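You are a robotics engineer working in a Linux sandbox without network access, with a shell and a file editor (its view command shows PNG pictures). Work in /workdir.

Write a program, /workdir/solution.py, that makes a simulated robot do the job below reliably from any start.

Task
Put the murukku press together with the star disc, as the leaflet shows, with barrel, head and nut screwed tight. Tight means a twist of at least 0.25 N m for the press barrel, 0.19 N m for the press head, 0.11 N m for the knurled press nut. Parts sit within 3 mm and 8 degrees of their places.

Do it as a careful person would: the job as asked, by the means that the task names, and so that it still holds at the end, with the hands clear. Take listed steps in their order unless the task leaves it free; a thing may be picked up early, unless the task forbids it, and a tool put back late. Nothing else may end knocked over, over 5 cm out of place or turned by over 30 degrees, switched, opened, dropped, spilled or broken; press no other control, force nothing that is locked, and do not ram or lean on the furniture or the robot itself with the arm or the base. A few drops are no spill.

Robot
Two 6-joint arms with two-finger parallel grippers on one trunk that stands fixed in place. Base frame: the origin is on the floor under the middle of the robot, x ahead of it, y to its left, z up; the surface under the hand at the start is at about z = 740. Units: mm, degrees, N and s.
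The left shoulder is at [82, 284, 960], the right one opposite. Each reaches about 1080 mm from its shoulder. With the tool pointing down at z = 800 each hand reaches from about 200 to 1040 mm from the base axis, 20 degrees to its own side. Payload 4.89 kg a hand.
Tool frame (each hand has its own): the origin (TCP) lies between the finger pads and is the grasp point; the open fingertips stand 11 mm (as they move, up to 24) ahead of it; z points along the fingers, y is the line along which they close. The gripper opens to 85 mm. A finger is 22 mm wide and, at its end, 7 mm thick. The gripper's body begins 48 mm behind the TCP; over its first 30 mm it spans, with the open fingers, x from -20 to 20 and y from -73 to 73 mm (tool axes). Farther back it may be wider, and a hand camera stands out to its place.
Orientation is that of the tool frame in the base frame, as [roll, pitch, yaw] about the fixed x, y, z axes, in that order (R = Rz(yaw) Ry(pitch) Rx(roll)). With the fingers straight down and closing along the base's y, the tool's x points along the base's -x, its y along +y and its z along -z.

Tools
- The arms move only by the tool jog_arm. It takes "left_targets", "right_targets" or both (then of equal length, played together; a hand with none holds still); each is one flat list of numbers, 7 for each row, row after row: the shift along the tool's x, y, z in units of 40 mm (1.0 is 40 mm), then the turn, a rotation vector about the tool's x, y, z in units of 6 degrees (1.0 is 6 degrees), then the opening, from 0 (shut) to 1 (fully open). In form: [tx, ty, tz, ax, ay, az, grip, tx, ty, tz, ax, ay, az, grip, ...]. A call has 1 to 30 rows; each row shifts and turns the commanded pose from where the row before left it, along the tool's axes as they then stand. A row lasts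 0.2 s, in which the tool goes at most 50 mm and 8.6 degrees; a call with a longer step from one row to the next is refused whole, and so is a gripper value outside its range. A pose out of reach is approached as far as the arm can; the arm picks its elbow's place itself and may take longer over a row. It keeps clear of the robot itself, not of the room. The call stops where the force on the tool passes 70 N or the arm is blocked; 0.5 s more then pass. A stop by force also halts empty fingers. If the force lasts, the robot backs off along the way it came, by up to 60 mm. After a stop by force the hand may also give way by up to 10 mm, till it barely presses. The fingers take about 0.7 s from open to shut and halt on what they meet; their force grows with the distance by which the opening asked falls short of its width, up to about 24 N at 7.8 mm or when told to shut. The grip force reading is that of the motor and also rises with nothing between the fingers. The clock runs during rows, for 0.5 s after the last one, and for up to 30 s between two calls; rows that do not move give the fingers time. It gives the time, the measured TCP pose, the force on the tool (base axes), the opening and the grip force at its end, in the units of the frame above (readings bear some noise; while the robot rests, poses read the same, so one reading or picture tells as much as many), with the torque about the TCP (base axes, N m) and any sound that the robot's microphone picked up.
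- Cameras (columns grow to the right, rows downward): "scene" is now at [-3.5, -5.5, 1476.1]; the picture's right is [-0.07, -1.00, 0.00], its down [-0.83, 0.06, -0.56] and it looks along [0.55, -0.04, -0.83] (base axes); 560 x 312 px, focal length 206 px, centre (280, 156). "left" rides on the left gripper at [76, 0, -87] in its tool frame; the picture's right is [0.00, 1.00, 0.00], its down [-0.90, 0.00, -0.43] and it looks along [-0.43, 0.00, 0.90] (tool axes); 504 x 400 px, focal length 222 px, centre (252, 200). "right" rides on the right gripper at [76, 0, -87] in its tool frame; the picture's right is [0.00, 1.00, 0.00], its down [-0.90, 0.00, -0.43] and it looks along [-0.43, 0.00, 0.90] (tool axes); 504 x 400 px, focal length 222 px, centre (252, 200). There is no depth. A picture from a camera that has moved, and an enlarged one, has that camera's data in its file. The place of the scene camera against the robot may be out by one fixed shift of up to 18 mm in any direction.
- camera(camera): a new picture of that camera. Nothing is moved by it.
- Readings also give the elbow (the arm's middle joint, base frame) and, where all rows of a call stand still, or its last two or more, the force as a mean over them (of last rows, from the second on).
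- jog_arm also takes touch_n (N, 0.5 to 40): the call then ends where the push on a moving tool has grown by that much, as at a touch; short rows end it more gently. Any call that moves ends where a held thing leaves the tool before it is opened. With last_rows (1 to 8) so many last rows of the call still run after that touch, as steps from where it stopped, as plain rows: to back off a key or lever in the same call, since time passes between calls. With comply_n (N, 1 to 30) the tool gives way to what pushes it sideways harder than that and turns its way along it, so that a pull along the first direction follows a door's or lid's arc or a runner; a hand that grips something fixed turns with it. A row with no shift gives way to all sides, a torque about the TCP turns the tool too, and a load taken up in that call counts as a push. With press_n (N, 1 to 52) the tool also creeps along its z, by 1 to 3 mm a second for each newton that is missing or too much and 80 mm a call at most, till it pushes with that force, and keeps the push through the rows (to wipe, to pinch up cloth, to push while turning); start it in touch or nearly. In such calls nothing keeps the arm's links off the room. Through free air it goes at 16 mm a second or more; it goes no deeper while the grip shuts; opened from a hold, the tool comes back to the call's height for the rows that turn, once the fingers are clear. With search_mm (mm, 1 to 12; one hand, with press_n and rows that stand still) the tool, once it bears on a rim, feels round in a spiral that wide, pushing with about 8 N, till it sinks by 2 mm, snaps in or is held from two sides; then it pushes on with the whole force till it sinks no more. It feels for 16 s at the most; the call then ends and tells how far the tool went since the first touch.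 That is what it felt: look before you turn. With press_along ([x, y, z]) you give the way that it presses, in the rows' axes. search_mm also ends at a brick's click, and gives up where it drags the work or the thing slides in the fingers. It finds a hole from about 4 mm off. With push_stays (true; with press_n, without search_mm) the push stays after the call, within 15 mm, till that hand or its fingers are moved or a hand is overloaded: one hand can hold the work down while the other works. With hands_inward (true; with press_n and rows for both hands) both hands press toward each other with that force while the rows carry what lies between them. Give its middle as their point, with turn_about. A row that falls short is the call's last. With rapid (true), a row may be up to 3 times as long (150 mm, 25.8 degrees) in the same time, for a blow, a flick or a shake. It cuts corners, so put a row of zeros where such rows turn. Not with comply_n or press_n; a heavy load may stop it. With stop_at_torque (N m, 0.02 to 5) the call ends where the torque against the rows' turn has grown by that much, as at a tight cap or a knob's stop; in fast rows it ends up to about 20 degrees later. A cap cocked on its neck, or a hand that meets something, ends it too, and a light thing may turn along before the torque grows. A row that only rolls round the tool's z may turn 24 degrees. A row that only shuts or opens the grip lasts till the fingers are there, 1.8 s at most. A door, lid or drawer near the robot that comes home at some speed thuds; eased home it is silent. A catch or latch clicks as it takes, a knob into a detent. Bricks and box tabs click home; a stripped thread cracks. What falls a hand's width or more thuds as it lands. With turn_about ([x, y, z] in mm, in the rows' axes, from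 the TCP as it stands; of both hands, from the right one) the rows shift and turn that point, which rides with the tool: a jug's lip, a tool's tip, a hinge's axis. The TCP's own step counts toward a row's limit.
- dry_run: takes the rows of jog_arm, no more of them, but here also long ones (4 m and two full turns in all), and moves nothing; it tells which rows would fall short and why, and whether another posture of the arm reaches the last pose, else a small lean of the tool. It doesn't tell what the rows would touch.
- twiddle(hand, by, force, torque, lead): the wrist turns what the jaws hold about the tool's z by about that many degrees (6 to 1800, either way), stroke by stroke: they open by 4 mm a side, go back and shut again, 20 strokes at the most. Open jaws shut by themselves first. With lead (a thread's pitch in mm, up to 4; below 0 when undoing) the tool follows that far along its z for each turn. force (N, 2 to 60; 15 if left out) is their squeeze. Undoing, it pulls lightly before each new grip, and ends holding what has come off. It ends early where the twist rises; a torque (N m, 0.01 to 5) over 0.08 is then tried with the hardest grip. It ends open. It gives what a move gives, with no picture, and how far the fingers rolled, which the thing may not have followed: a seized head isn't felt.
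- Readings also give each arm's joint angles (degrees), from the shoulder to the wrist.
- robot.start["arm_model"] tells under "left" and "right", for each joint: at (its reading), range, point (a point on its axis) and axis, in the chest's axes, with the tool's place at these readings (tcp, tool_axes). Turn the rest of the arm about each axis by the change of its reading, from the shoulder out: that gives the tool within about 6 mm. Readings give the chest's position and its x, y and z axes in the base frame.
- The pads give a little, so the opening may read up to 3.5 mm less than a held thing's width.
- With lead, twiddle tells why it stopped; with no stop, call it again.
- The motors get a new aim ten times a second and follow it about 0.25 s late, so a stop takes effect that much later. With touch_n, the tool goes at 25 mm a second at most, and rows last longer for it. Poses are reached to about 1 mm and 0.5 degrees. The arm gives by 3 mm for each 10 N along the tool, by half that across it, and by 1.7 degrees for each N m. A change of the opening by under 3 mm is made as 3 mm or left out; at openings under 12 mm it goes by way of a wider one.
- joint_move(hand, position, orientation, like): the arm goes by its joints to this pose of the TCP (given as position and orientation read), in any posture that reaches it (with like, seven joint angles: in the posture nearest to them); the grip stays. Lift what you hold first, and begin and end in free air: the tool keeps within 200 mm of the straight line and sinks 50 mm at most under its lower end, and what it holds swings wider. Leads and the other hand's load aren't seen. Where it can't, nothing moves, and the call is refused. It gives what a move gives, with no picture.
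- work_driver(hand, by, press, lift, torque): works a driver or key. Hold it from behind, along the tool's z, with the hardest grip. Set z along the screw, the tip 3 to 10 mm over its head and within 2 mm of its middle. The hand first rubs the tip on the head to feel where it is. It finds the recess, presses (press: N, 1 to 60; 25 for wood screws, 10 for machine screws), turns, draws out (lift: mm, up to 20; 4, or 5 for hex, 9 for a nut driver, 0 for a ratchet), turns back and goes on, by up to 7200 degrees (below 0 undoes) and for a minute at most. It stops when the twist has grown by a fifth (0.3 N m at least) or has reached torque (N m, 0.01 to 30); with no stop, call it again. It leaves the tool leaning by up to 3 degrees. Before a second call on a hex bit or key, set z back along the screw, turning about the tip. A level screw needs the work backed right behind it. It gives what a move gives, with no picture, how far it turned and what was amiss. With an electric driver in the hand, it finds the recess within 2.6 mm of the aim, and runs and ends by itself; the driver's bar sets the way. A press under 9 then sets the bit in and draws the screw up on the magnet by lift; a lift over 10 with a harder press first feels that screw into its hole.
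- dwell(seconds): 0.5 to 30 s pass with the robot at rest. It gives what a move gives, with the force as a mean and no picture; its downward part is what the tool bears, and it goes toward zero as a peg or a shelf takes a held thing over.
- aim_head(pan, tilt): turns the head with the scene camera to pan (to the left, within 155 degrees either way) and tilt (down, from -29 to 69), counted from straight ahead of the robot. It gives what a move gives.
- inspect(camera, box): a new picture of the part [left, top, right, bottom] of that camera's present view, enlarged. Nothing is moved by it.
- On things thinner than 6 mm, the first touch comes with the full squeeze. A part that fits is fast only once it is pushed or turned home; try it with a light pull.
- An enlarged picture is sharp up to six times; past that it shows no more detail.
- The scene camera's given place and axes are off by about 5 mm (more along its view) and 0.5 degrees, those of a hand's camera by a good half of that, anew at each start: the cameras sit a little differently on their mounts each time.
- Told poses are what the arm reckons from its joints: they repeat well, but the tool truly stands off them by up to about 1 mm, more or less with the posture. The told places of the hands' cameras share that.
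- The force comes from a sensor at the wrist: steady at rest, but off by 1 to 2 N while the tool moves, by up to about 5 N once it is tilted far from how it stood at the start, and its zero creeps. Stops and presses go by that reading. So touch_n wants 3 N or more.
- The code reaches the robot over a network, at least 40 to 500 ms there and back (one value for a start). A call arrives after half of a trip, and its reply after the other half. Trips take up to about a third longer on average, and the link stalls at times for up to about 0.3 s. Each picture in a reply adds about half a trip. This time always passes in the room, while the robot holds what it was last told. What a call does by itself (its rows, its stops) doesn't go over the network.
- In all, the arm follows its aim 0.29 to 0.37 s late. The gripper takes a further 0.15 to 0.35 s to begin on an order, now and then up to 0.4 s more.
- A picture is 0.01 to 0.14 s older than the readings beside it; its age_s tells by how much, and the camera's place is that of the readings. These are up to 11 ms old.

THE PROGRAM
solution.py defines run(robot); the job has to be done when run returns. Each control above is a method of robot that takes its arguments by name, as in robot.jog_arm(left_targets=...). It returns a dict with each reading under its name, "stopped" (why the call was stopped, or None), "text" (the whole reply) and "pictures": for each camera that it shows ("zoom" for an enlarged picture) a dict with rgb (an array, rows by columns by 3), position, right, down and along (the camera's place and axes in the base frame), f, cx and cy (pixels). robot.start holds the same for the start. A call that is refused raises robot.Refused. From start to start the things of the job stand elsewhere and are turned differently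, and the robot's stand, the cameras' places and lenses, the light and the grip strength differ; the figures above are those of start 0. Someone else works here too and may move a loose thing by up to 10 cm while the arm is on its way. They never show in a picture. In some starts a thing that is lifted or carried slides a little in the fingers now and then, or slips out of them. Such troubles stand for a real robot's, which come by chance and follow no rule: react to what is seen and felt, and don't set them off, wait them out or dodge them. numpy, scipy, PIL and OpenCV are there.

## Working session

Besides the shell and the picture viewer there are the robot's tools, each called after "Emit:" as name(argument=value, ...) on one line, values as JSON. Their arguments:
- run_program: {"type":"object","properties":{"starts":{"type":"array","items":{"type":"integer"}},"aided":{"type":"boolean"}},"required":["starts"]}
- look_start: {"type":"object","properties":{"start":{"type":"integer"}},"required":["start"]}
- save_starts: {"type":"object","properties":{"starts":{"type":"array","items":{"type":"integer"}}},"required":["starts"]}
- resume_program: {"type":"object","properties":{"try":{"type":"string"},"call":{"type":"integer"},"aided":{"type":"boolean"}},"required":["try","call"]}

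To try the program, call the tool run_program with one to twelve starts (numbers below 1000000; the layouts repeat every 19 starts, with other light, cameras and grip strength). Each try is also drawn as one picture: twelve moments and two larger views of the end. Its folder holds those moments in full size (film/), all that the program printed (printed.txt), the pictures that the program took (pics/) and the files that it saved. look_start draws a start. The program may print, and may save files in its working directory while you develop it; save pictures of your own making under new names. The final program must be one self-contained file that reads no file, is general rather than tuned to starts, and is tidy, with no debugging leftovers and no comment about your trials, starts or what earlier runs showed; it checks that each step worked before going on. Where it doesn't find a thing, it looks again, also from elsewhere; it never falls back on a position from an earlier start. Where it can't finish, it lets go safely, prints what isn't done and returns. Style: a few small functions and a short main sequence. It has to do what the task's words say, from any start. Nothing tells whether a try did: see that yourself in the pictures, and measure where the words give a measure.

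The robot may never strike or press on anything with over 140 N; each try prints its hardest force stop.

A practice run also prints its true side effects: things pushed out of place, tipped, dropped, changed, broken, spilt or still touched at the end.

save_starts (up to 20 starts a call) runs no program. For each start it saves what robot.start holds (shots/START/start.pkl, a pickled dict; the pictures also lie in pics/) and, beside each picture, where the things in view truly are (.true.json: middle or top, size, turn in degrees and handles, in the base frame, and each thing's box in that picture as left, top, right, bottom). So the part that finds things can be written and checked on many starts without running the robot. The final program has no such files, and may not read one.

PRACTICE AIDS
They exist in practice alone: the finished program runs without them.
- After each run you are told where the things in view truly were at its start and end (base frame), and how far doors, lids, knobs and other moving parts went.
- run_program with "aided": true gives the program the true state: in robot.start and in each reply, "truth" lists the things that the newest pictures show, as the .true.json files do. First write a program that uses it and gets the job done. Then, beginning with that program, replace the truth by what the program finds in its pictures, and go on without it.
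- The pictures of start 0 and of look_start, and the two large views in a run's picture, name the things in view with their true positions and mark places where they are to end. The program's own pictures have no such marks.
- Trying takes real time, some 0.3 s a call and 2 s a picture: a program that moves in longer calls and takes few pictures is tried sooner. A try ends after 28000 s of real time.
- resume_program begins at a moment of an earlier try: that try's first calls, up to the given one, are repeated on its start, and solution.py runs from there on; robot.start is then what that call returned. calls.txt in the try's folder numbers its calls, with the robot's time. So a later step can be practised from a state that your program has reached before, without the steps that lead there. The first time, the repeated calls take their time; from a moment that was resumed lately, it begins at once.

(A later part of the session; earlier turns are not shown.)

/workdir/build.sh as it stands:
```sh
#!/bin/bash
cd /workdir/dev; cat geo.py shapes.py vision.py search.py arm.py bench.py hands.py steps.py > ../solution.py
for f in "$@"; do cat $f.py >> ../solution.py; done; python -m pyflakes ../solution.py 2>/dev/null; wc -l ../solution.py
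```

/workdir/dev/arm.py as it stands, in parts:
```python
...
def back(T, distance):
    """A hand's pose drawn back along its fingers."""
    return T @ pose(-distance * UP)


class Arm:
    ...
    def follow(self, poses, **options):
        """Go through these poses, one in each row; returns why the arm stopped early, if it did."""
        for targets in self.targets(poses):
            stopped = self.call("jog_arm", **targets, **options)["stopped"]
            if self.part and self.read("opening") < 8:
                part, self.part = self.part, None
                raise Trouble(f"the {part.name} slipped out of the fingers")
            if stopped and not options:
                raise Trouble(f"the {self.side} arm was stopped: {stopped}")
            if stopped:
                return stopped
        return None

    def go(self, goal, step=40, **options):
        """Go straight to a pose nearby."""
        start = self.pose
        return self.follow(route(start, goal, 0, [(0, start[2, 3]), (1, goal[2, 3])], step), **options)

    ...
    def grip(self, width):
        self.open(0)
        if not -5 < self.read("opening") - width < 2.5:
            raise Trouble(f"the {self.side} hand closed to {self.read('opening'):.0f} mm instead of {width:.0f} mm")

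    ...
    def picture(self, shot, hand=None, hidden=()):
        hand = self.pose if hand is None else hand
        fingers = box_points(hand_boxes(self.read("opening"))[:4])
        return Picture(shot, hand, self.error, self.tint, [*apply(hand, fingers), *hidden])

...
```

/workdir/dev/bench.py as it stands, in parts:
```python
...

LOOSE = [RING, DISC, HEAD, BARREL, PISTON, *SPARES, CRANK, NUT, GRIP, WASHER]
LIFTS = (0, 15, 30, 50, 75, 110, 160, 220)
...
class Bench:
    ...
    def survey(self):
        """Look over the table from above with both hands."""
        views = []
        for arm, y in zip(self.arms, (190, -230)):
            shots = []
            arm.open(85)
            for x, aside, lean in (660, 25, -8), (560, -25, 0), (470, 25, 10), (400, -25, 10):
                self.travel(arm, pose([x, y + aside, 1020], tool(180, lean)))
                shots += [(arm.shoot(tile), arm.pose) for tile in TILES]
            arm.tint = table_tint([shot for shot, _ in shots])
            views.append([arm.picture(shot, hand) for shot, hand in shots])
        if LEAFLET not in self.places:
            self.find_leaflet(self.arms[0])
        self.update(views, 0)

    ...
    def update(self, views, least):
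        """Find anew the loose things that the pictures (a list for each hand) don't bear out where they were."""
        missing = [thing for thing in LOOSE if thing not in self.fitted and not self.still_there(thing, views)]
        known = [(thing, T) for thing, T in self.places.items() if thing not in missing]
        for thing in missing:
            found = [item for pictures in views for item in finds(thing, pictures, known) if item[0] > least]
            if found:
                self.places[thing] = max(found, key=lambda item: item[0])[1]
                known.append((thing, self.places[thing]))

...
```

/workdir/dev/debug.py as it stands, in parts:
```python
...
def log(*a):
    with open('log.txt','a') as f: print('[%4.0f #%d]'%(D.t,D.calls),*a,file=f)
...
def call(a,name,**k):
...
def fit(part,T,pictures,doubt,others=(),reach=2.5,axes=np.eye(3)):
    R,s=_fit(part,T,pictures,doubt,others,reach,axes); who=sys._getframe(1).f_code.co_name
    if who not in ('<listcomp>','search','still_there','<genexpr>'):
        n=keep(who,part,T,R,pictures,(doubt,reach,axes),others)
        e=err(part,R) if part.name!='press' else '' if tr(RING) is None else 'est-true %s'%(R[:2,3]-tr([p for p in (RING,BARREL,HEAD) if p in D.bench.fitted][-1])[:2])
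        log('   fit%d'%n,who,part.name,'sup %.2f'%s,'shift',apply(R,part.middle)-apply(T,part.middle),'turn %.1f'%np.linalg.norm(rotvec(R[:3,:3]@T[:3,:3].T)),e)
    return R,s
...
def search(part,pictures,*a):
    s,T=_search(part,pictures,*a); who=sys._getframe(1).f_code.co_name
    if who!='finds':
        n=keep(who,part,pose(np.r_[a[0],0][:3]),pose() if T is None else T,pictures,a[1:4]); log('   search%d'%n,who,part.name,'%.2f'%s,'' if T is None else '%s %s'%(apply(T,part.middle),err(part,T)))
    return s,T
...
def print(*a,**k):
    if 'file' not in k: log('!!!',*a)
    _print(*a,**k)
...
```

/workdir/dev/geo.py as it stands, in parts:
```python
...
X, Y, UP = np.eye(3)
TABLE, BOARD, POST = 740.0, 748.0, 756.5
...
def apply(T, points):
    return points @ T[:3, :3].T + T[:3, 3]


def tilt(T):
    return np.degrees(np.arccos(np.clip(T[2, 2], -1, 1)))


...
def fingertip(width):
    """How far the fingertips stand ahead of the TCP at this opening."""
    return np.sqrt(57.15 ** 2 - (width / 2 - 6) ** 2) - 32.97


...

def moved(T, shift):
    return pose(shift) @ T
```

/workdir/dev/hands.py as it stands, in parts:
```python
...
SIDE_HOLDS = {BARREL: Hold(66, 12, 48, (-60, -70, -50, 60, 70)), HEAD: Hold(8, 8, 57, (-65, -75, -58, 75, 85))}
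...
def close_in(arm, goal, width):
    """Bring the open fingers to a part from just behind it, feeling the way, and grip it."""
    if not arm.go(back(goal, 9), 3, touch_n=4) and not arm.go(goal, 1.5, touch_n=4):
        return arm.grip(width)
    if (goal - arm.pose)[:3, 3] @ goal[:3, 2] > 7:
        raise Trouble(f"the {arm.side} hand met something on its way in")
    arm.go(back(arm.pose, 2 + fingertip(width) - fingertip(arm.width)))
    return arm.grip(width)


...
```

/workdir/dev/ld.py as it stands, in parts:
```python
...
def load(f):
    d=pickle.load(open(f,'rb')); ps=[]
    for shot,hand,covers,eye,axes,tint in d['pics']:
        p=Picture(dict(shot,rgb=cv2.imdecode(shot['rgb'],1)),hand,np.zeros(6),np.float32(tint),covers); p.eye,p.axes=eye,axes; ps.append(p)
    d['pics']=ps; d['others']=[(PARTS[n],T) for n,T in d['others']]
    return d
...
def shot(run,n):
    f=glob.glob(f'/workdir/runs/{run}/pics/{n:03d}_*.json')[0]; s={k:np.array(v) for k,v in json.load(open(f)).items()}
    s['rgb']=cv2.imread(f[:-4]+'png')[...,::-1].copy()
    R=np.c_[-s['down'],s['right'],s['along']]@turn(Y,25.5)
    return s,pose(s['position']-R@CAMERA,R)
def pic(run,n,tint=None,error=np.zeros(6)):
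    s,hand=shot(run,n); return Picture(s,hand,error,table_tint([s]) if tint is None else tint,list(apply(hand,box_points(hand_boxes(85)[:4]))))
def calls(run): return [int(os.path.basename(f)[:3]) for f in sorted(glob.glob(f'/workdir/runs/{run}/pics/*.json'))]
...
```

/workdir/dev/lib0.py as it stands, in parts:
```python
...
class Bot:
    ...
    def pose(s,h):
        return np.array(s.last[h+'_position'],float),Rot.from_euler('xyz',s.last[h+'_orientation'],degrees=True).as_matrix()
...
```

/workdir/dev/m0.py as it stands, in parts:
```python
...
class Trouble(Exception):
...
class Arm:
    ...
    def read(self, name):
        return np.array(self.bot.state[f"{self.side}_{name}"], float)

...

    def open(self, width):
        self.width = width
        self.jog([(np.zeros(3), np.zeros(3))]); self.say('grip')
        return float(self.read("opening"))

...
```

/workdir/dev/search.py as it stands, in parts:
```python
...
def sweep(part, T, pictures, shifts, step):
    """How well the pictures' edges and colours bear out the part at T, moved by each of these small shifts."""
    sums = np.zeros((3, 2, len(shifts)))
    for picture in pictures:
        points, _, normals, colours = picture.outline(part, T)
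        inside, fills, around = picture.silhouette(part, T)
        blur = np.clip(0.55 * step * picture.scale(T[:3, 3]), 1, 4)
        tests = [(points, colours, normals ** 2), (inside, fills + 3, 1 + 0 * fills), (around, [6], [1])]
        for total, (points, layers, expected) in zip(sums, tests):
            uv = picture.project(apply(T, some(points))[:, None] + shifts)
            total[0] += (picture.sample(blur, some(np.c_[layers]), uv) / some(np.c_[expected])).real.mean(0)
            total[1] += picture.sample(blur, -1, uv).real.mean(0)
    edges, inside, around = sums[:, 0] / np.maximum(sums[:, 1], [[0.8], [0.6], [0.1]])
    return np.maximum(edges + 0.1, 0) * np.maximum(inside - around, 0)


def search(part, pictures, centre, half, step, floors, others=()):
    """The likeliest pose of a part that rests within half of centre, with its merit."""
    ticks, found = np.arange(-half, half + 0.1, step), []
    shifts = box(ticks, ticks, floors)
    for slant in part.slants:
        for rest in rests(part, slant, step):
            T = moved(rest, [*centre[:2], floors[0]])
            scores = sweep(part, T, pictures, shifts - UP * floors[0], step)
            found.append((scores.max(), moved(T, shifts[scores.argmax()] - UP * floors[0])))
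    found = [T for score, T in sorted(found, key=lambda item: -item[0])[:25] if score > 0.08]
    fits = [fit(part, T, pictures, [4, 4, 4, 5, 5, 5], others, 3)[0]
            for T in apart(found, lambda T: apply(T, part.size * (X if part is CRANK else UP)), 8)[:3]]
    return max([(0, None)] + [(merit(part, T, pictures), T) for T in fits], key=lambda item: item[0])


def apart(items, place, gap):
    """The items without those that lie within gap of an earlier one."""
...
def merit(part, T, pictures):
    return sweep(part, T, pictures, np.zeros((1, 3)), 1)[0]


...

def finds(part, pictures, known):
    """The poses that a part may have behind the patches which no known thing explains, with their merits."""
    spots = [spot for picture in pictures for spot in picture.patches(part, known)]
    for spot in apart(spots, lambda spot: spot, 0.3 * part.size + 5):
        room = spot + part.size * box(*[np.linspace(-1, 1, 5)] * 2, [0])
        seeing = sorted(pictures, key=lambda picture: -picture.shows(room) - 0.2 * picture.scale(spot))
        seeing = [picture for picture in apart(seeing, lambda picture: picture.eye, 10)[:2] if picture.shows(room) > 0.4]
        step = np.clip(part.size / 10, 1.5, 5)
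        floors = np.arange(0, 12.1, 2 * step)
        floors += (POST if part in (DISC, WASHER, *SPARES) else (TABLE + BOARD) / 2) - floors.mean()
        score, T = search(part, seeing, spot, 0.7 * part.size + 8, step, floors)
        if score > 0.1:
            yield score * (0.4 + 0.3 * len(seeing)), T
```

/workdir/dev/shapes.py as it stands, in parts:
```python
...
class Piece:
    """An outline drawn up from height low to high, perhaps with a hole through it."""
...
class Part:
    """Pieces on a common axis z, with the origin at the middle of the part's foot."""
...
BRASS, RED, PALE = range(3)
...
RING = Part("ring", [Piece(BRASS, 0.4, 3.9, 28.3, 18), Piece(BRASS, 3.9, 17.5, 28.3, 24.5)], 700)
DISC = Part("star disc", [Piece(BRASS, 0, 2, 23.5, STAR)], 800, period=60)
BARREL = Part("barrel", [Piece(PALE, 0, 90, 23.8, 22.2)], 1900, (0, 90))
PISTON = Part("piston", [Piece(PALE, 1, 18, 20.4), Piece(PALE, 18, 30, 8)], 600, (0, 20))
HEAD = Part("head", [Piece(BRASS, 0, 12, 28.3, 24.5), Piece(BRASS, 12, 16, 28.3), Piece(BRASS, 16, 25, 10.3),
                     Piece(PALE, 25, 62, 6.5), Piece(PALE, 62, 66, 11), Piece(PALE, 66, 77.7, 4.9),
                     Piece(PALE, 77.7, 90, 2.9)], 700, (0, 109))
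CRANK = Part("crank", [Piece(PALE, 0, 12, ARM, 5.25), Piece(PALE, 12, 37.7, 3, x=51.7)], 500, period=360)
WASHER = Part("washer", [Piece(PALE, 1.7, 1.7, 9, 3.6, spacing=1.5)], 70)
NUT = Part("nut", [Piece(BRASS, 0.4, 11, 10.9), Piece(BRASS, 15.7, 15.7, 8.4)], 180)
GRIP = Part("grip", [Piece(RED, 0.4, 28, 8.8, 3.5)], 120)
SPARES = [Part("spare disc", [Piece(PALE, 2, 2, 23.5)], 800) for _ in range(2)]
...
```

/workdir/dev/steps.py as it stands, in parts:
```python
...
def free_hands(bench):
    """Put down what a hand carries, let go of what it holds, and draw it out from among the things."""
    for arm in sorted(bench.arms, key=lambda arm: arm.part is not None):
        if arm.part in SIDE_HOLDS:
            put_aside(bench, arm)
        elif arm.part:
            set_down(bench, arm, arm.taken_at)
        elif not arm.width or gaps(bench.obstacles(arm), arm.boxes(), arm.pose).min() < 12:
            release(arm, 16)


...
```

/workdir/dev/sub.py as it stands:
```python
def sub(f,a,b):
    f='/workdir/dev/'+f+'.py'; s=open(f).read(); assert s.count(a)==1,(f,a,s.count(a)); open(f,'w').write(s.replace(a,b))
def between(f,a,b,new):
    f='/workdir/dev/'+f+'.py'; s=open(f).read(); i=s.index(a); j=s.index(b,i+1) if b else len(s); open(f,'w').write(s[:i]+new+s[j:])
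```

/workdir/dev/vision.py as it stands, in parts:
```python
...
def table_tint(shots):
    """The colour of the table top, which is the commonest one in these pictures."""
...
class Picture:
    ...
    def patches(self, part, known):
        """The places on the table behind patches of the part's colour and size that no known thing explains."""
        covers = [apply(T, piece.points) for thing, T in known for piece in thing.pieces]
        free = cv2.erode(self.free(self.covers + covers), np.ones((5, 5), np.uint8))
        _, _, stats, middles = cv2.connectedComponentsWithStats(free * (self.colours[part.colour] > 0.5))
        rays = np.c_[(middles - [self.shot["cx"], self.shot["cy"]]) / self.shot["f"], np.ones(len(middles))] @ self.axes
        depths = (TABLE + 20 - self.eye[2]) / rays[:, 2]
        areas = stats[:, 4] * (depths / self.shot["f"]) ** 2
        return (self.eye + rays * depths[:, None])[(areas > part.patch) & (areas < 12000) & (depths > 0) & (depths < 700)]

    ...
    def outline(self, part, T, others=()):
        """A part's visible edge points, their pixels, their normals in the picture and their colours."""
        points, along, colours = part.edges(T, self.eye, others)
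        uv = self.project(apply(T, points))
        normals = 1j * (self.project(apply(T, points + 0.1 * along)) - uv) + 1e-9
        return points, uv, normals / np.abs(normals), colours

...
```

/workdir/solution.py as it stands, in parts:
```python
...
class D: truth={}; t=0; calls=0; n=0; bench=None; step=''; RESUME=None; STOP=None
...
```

```bash
cd /workdir && python3 - <<'E'
exec(open('dev/sub.py').read())
sub('bench',"LOOSE = [RING, DISC, HEAD, BARREL, PISTON, *SPARES, CRANK, NUT, GRIP, WASHER]","LOOSE = [RING, DISC, HEAD, BARREL, *SPARES, PISTON, CRANK, NUT, GRIP, WASHER]")
sub('bench',"(660, 25, -8), (560, -25, 0), (470, 25, 10)","(670, 25, -12), (580, -25, -5), (480, 25, 5)")
sub('search',"    return np.maximum(edges + 0.1, 0) * np.maximum(inside - around, 0)",'''    mirror = part is BARREL and tilt(T) < 45  # standing, it takes on the table's colour
    return np.maximum(edges + 0.1, 0) * np.maximum(2 * edges - 0.25 if mirror else inside - around, 0)''')
sub('search','''    return max([(0, None)] + [(merit(part, T, pictures), T) for T in fits], key=lambda item: item[0])''','''    fits = [T for T in fits if floors[0] - 9 < apply(T, part.points)[:, 2].min() < floors[-1] + 9]
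    return max([(0, None)] + [(merit(part, T, pictures), T) for T in fits], key=lambda item: item[0])''')
between('search',"def finds(","        room = spot",'''def finds(part, pictures, known, last):
    """The poses that a part may have behind the patches which no known thing explains, with their merits."""
    spots = [spot for picture in pictures for spot in picture.patches(part, known)]
    areas = [(spot, 0.7 * part.size + 8) for spot in apart(spots, lambda spot: spot, 0.3 * part.size + 5)]
    for spot, half in areas + ([(last[:3, 3], 110)] if part is BARREL and last is not None else []):
''')
sub('search','''search(part, seeing, spot, 0.7 * part.size + 8, step, floors)
        if score > 0.1:''','''search(part, seeing, spot, half, step, floors)
        if score > 0.1 and in_work_area(T[:3, 3]):''')
sub('search',"step = np.clip(part.size / 10, 1.5, 5)","step = np.clip(part.size / 10, 1.5, 4)")
sub('geo',"def moved(T, shift):",'''def in_work_area(points):
    return np.all((points[..., :2] > [130, -620]) & (points[..., :2] < [960, 500]), axis=-1)


def moved(T, shift):''')
sub('vision','''        return (self.eye + rays * depths[:, None])[(areas > part.patch) & (areas < 12000) & (depths > 0) & (depths < 700)]''','''        spots = self.eye + rays * depths[:, None]
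        return spots[(areas > part.patch) & (areas < 12000) & (depths > 0) & in_work_area(spots)]''')
sub('bench',"finds(thing, pictures, known) if item[0] > least]","finds(thing, pictures, known, self.places.get(thing))\n                     if item[0] > least]")
sub('arm','''            if self.part and self.read("opening") < 8:
                part, self.part = self.part, None
                raise Trouble(f"the {part.name} slipped out of the fingers")
''','''            if self.part and (self.read("opening") < 8 or "left the tool" in (stopped or "")):
                raise Trouble(f"the {self.part.name} slipped out of the fingers")
''')
between('arm',"    def open(self, width):","        if not -5 <",'''    def open(self, width, **options):
        self.part = None
        if self.width != min(width, 85):
            self.width = min(width, 85)
            self.follow([self.pose], **options)

    def grip(self, width, **options):
        self.open(0, **options)
''')
sub('hands','''    arm.go(back(arm.pose, 2 + fingertip(width) - fingertip(arm.width)))
    return arm.grip(width)''','''    return arm.grip(width, press_n=3)''')
sub('steps','''        if arm.part in SIDE_HOLDS:''','''        if arm.part and arm.call("dwell", seconds=1) and arm.read("opening") < 8:
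            bench.places[arm.part] = pose(arm.pose[:3, 3] * [1, 1, 0] + TABLE * UP)
            arm.open(85)
        if arm.part in SIDE_HOLDS:''')
E
cat > /tmp/u.py <<'E'
exec(open('/workdir/dev/ld.py').read())
import time
for run in ('034_start0','034_start21','034_start24'):
    f=sorted(glob.glob(f'/workdir/runs/{run}/dbg/*look_barrel.pkl'))[1]; d=load(f); c=np.array(d['truth']['press barrel']['centre'],float)
    s,T=search(BARREL,d['pics'],c+[3,-2,0],9,3,np.linspace(TABLE,POST,5)); print(run,round(s,2),apply(T,BARREL.middle)-c,tilt(T))
    n=int([l for l in open(f'/workdir/runs/{run}/log.txt') if 'search%d '%int(os.path.basename(f)[:3]) in l][0].split('#')[1].split(']')[0])
    ns=[k for k in calls(run) if k<=n+1][-4:]; tint=table_tint([shot(run,ns[0])[0]]); wide=[pic(run,k,tint) for k in ns[::2]]; print([p.shot['f'] for p in wide])
    for off in ([60,-70,0],[250,0,0],[-130,100,0]):
        t=time.time(); print(off,[(round(s,2),apply(T,BARREL.middle)-c,round(tilt(T))) for s,T in finds(BARREL,wide,[],pose(c+off))],round(time.time()-t,1))
E
python3 /tmp/u.py
```

```text
034_start0 0.42 [0.3 0.2 1.5] 0.3049580831670443
[array(430.5), array(430.5)]
[60, -70, 0] [(np.float64(0.25), array([ 62.9, 392.5, -17.1]), 90)] 1.4
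[250, 0, 0] [(np.float64(0.25), array([ 62.9, 392.5, -17.1]), 90)] 1.2
[-130, 100, 0] [(np.float64(0.25), array([ 62.9, 392.5, -17.1]), 90)] 1.1
034_start21 0.42 [ 0.4 -0.1  2.9] 0.351868029693042
[array(222.1), array(222.1)]
[60, -70, 0] [(np.float64(0.45), array([ 39.8, 339.5, -11.3]), 91), (np.float64(0.3), array([158.7, 332. , -12.1]), 91), (np.float64(0.33), array([159.6, 343. , -13. ]), 91)] 3.2
[250, 0, 0] [(np.float64(0.45), array([ 39.8, 339.5, -11.3]), 91), (np.float64(0.3), array([158.7, 332. , -12.1]), 91), (np.float64(0.33), array([159.6, 343. , -13. ]), 91)] 2.9
[-130, 100, 0] [(np.float64(0.45), array([ 39.8, 339.5, -11.3]), 91), (np.float64(0.3), array([158.7, 332. , -12.1]), 91), (np.float64(0.33), array([159.6, 343. , -13. ]), 91)] 3.0
034_start24 0.39 [-0.3 -0.1  1.7] 0.11054274922701197
[array(411.5), array(413.1)]
[60, -70, 0] [(np.float64(0.28), array([ 23.6, 346.7, -11. ]), 90)] 1.3
[250, 0, 0] [(np.float64(0.28), array([ 23.6, 346.7, -11. ]), 90)] 1.2
[-130, 100, 0] [(np.float64(0.28), array([ 23.6, 346.7, -11. ]), 90)] 1.2
```

```bash
cd /workdir && cat >> dev/ld.py <<'E'
def wide_of(run,p):
    for n in calls(run):
        j=json.load(open(glob.glob(f'/workdir/runs/{run}/pics/{n:03d}_*.json')[0]))
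        if n and j['f']<240 and np.abs(np.array(j['position'])-p.shot['position']).max()<.15:
            q=pic(run,n,np.float32((p.shot['rgb']/(p.rgb+1e-6)).reshape(-1,3).max(0))); q.eye,q.axes=p.eye,p.axes; return q
E
cat > /tmp/u.py <<'E'
exec(open('/workdir/dev/ld.py').read())
import time
DS=[]
for run in ('034_start0','034_start21','034_start24'):
    f=sorted(glob.glob(f'/workdir/runs/{run}/dbg/*look_barrel.pkl'))[1]; d=load(f); c=np.array(d['truth']['press barrel']['centre'],float); DS.append((d,c))
    wide=[wide_of(run,p) for p in d['pics']]
    for off in ([60,-70,0],[-30,170,0],[-150,-50,0]):
        t=time.time(); print(off,[(round(s,2),apply(T,BARREL.middle)-c,round(tilt(T))) for s,T in finds(BARREL,wide,[],pose(c+off))],round(time.time()-t,1))
for ro,ri,lo,hi in ((23.8,22.2,0,90),(23.8,22.4,0,90),(23.6,22.4,0,90),(24,22.4,0,90),(24,22.2,0,90),(23.8,22,0,90),(23.8,22.6,0,90)):
    B=Part('barrel',[Piece(PALE,lo,hi,ro,ri)],0)
    print(ro,ri,[(lambda T,s:(round(s,2),apply(T,B.middle)-c))(*fit(B,pose(c-45*UP),d['pics'],[4]*6)) for d,c in DS])
d,c=DS[1]; T,s=fit(BARREL,pose(c-45*UP),d['pics'],[4]*6); ims=[]
for p in d['pics']:
    im=cv2.resize(p.shot['rgb'][...,::-1],None,fx=1.5,fy=1.5); im=(np.clip(im/np.percentile(im,99),0,1)*255).astype(np.uint8)
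    for q in p.outline(BARREL,pose(c-45*UP))[1]: cv2.circle(im,(int((q.real+.5)*12-4),int((q.imag+.5)*12-4)),8,(0,255,0),-1,cv2.LINE_AA,3)
    ims.append(im[130:560])
cv2.imwrite('/tmp/a.png',np.hstack(ims))
E
python3 /tmp/u.py
```

```text
Traceback (most recent call last):
  File "/tmp/u.py", line 8, in <module>
    t=time.time(); print(off,[(round(s,2),apply(T,BARREL.middle)-c,round(tilt(T))) for s,T in finds(BARREL,wide,[],pose(c+off))],round(time.time()-t,1))
                                                                                              ~~~~~^^^^^^^^^^^^^^^^^^^^^^^^^^^^
  File "<string>", line 417, in finds
AttributeError: 'NoneType' object has no attribute 'patches'
```

View /tmp/a.png

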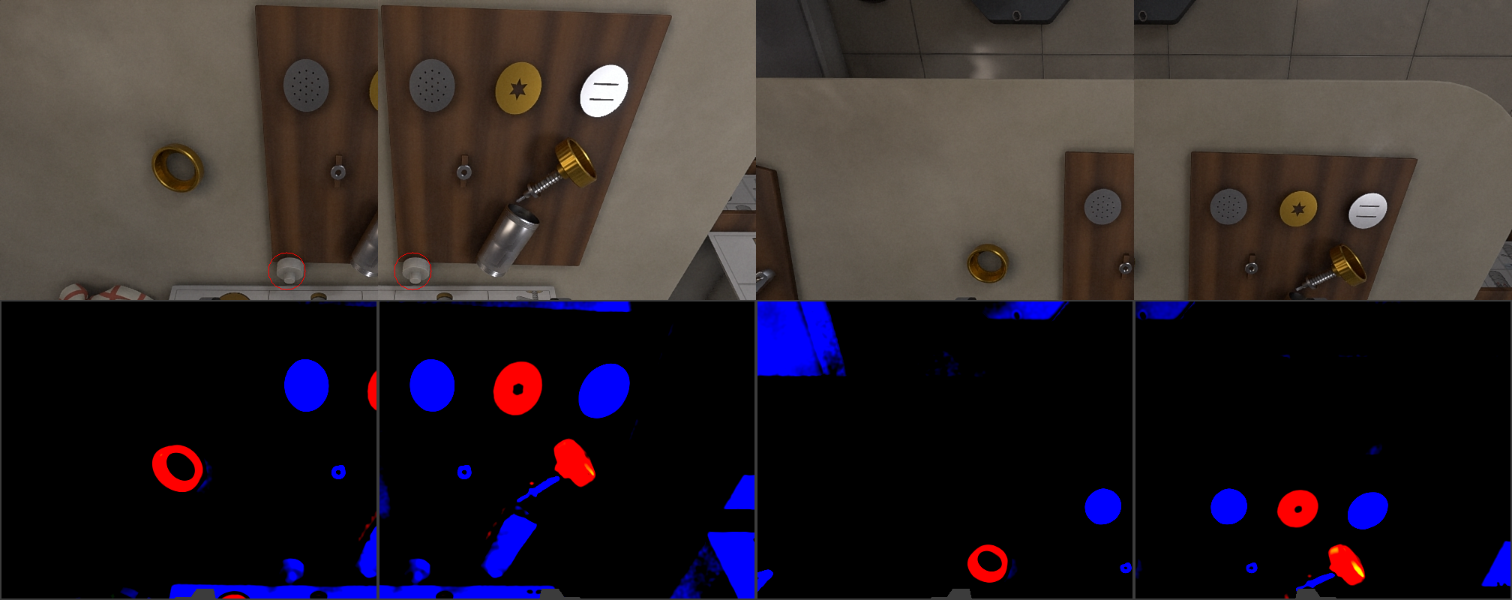

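```bash
cd /workdir && python3 - <<'E'
exec(open('/workdir/dev/ld.py').read())
print(calls('034_start0'))
E
sed -i 's/^    wide=\[wide_of.*/    wide=[wide_of(run,p) for p in d["pics"]]\n    if None in wide: continue/' /tmp/u.py; python3 /tmp/u.py
```

```text
[0, 0, 0, 2, 3, 5, 6, 9, 10, 12, 13, 15, 16, 19, 20, 22, 23, 25, 26, 29, 37, 38, 40, 41, 49, 68, 71, 73, 76, 79, 81, 86, 88, 91, 93, 96, 98, 103, 104, 106, 107, 115, 124, 125, 127, 128, 140, 141, 143, 144, 148, 149, 152, 153, 157, 158, 160, 161, 169, 191, 192, 194, 195, 199, 200, 202, 203, 208, 209, 211, 212, 219, 221, 224, 225, 227, 228, 230, 231, 233, 234, 236, 237, 240, 241, 243, 244, 246, 247, 254, 255, 257, 258, 263, 264, 268, 269, 274, 275, 277, 278, 284, 286, 288, 289, 291, 292, 294, 295, 297, 298, 300, 301, 304, 305, 307, 308, 310, 311, 316, 317, 319, 320, 324, 325, 327, 328, 332, 333, 336, 337, 341, 343, 345, 346, 348, 349, 351, 352, 354, 355, 358, 359, 361, 362, 364, 365, 367, 368, 375, 376, 378, 379, 383, 384, 386, 387, 391, 392, 395, 396, 401, 403, 405, 406, 408, 409, 411, 412, 414, 415, 417, 418, 420, 421, 424, 425, 427, 428, 432, 433, 435, 436, 440, 441, 444, 445, 449, 450, 452, 453]
[60, -70, 0] [(np.float64(0.33), array([179.9, 116.7, -21.3]), 86), (np.float64(0.49), array([-0.1, -0.2,  0.9]), 0)] 8.5
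[-30, 170, 0] [(np.float64(0.33), array([179.9, 116.7, -21.3]), 86)] 4.5
[-150, -50, 0] [(np.float64(0.33), array([179.9, 116.7, -21.3]), 86)] 0.7
23.8 22.2 [(np.float64(0.59), array([0.3, 0.2, 1.5])), (np.float64(0.56), array([ 0.4, -0.1,  2.9])), (np.float64(0.59), array([-0.3, -0.1,  1.8]))]
23.8 22.4 [(np.float64(0.61), array([0.3, 0.2, 1.1])), (np.float64(0.58), array([ 0.5, -0. ,  2.4])), (np.float64(0.62), array([-0.2, -0.1,  1.3]))]
23.6 22.4 [(np.float64(0.62), array([0.2, 0.1, 1.1])), (np.float64(0.59), array([ 0.4, -0.1,  2.4])), (np.float64(0.62), array([-0.3, -0.1,  1.4]))]
24 22.4 [(np.float64(0.61), array([0.4, 0.3, 1. ])), (np.float64(0.57), array([0.6, 0. , 2.3])), (np.float64(0.61), array([-0.1, -0.1,  1.2]))]
24 22.2 [(np.float64(0.58), array([0.4, 0.3, 1.4])), (np.float64(0.55), array([ 0.5, -0. ,  2.8])), (np.float64(0.59), array([-0.2, -0.1,  1.7]))]
23.8 22 [(np.float64(0.57), array([0.2, 0.2, 2. ])), (np.float64(0.55), array([ 0.3, -0.1,  3.4])), (np.float64(0.56), array([-0.4, -0.1,  2.2]))]
23.8 22.6 [(np.float64(0.63), array([0.4, 0.2, 0.6])), (np.float64(0.6), array([0.6, 0. , 1.9])), (np.float64(0.64), array([-0.2, -0.1,  0.9]))]
```

View /tmp/a.png

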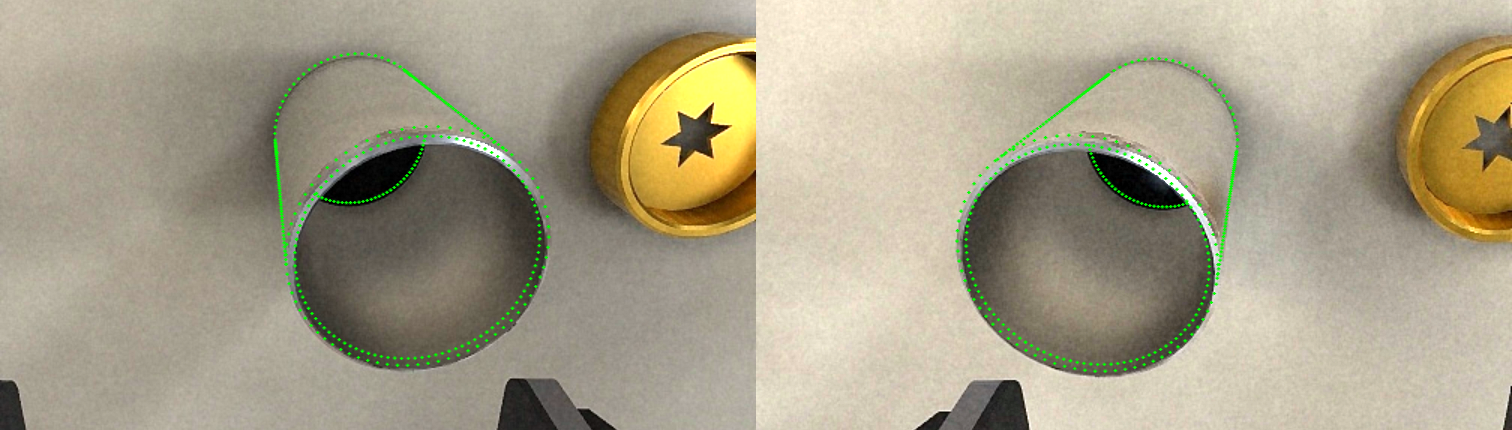

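```bash
cd /workdir && sed -i 's/Piece(PALE, 0, 90, 23.8, 22.2)/Piece(PALE, 0, 90, 23.8, 22.7)/' dev/shapes.py && cat > res.sh <<'E'
#!/bin/bash
# res.sh run k [stop] : debug build that resumes from state k of a run
./build.sh debug; echo "D.RESUME='/workdir/runs/$1/state$2.pkl'; D.STOP=${3:-None}" >> solution.py
python3 -c "import pickle;print('calls',pickle.load(open('/workdir/runs/$1/state$2.pkl','rb'))['calls'])"
E
chmod +x res.sh; ./res.sh 034_start22 1
```

```text
1309 ../solution.py
calls 83
```

Emit:
resume_program(try="034_start22", call=117, aided=true)

```text
start 22: the program ran to its end; ended at 286 s after 138 calls; force stops 0; side effects: none; picture: runs/035_start22/film.png
truly, at the start (base frame, mm): press ring middle [479.0, -92.0, 749.0], turned 150.0 degrees; star disc middle [345.0, 185.0, 758.0], turned 90.0 degrees; press piston middle [428.0, 32.0, 760.0], turned 134.0 degrees; press crank middle [373.0, -491.0, 759.0], turned 27.0 degrees; press washer middle [435.0, 135.0, 757.0], turned 90.0 degrees; crank grip middle [436.0, -480.0, 754.0], turned 106.0 degrees; press barrel middle [522.0, 244.0, 772.0], turned 136.0 degrees; press head middle [243.0, 66.0, 761.0], turned 99.0 degrees; towel middle [698.0, -264.0, 763.0], its own corners [[757.0, -281.0, 741.0], [728.0, -358.0, 741.0], [728.0, -348.0, 750.0], [732.0, -147.0, 741.0]], 23% lying open; murukku press leaflet middle [731.0, 146.0, 873.0], turned -98.0 degrees; press disc board middle [430.0, 185.0, 748.0], turned -90.0 degrees; sieve disc middle [345.0, 95.0, 758.0], turned 90.0 degrees; ribbon disc middle [345.0, 275.0, 758.0], turned 90.0 degrees; press crank board middle [409.0, -368.0, 744.0], turned -95.0 degrees
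truly, at the end (base frame, mm): press ring middle [475.0, -64.0, 749.0], turned 135.0 degrees; star disc middle [398.0, 106.0, 749.0], turned 85.0 degrees; press piston middle [428.0, 31.0, 760.0], turned 134.0 degrees; press crank middle [373.0, -491.0, 759.0], turned 27.0 degrees; press washer middle [435.0, 135.0, 757.0], turned 90.0 degrees; crank grip middle [436.0, -480.0, 754.0], turned 106.0 degrees; press barrel middle [522.0, 244.0, 772.0], turned 136.0 degrees; press head middle [243.0, 67.0, 761.0], turned 98.0 degrees; knurled press nut middle [468.0, -353.0, 757.0], turned -82.0 degrees; press crank board middle [409.0, -368.0, 744.0], turned -95.0 degrees; press disc board middle [430.0, 185.0, 748.0], turned -90.0 degrees; ribbon disc middle [345.0, 275.0, 758.0], turned 90.0 degrees; sieve disc middle [345.0, 95.0, 758.0], turned 90.0 degrees; towel middle [698.0, -264.0, 763.0], its own corners [[757.0, -281.0, 741.0], [728.0, -358.0, 741.0], [728.0, -348.0, 750.0], [732.0, -147.0, 741.0]], 23% lying open; murukku press leaflet middle [731.0, 146.0, 873.0], turned -98.0 degrees
fit_part (star disc): the left hand closed to 0 mm instead of 47 mm
fit_part (star disc): the left hand closed to 0 mm instead of 47 mm
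fit_part (star disc): the left hand closed to 0 mm instead of 47 mm
fit_part (star disc): the left hand closed to 0 mm instead of 47 mm
fit_part (star disc): the left hand closed to 0 mm instead of 47 mm
Not done: fit_part (star disc), fit_part (barrel), screw (barrel), fit_part (piston), fit_part (head), screw (head), fit_part (crank), fit_part (washer), fit_part (nut), screw (nut), fit_part (grip)
```

```bash
cd /workdir && wc -l dev/*.py && ls runs | tail -20
```

```text
   189 dev/arm.py
   188 dev/bench.py
    35 dev/d1.py
   100 dev/debug.py
    15 dev/e1.py
    13 dev/e10.py
    25 dev/e11.py
    15 dev/e12.py
    13 dev/e13.py
    17 dev/e14.py
    18 dev/e15.py
    13 dev/e16.py
    31 dev/e2.py
    14 dev/e3.py
    26 dev/e4.py
    16 dev/e5.py
    22 dev/e6.py
     9 dev/e7.py
    15 dev/e8.py
    19 dev/e9.py
    73 dev/fake.py
    70 dev/geo.py
   199 dev/hands.py
    31 dev/ld.py
    76 dev/lib0.py
   122 dev/m0.py
    77 dev/off.py
    11 dev/raw.py
    18 dev/reach.py
    80 dev/search.py
   107 dev/shapes.py
     9 dev/show.py
   205 dev/steps.py
     4 dev/sub.py
     4 dev/tile.py
   171 dev/vision.py
    27 dev/viz.py
    18 dev/x1.py
  2095 total
028_start28
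028_start30
028_start31
028_start32
028_start33
028_start35
029_start0
029_start1
030_start0
030_start21
030_start22
030_start24
031_start22
032_start0
033_start0
034_start0
034_start21
034_start22
034_start24
035_start22
```

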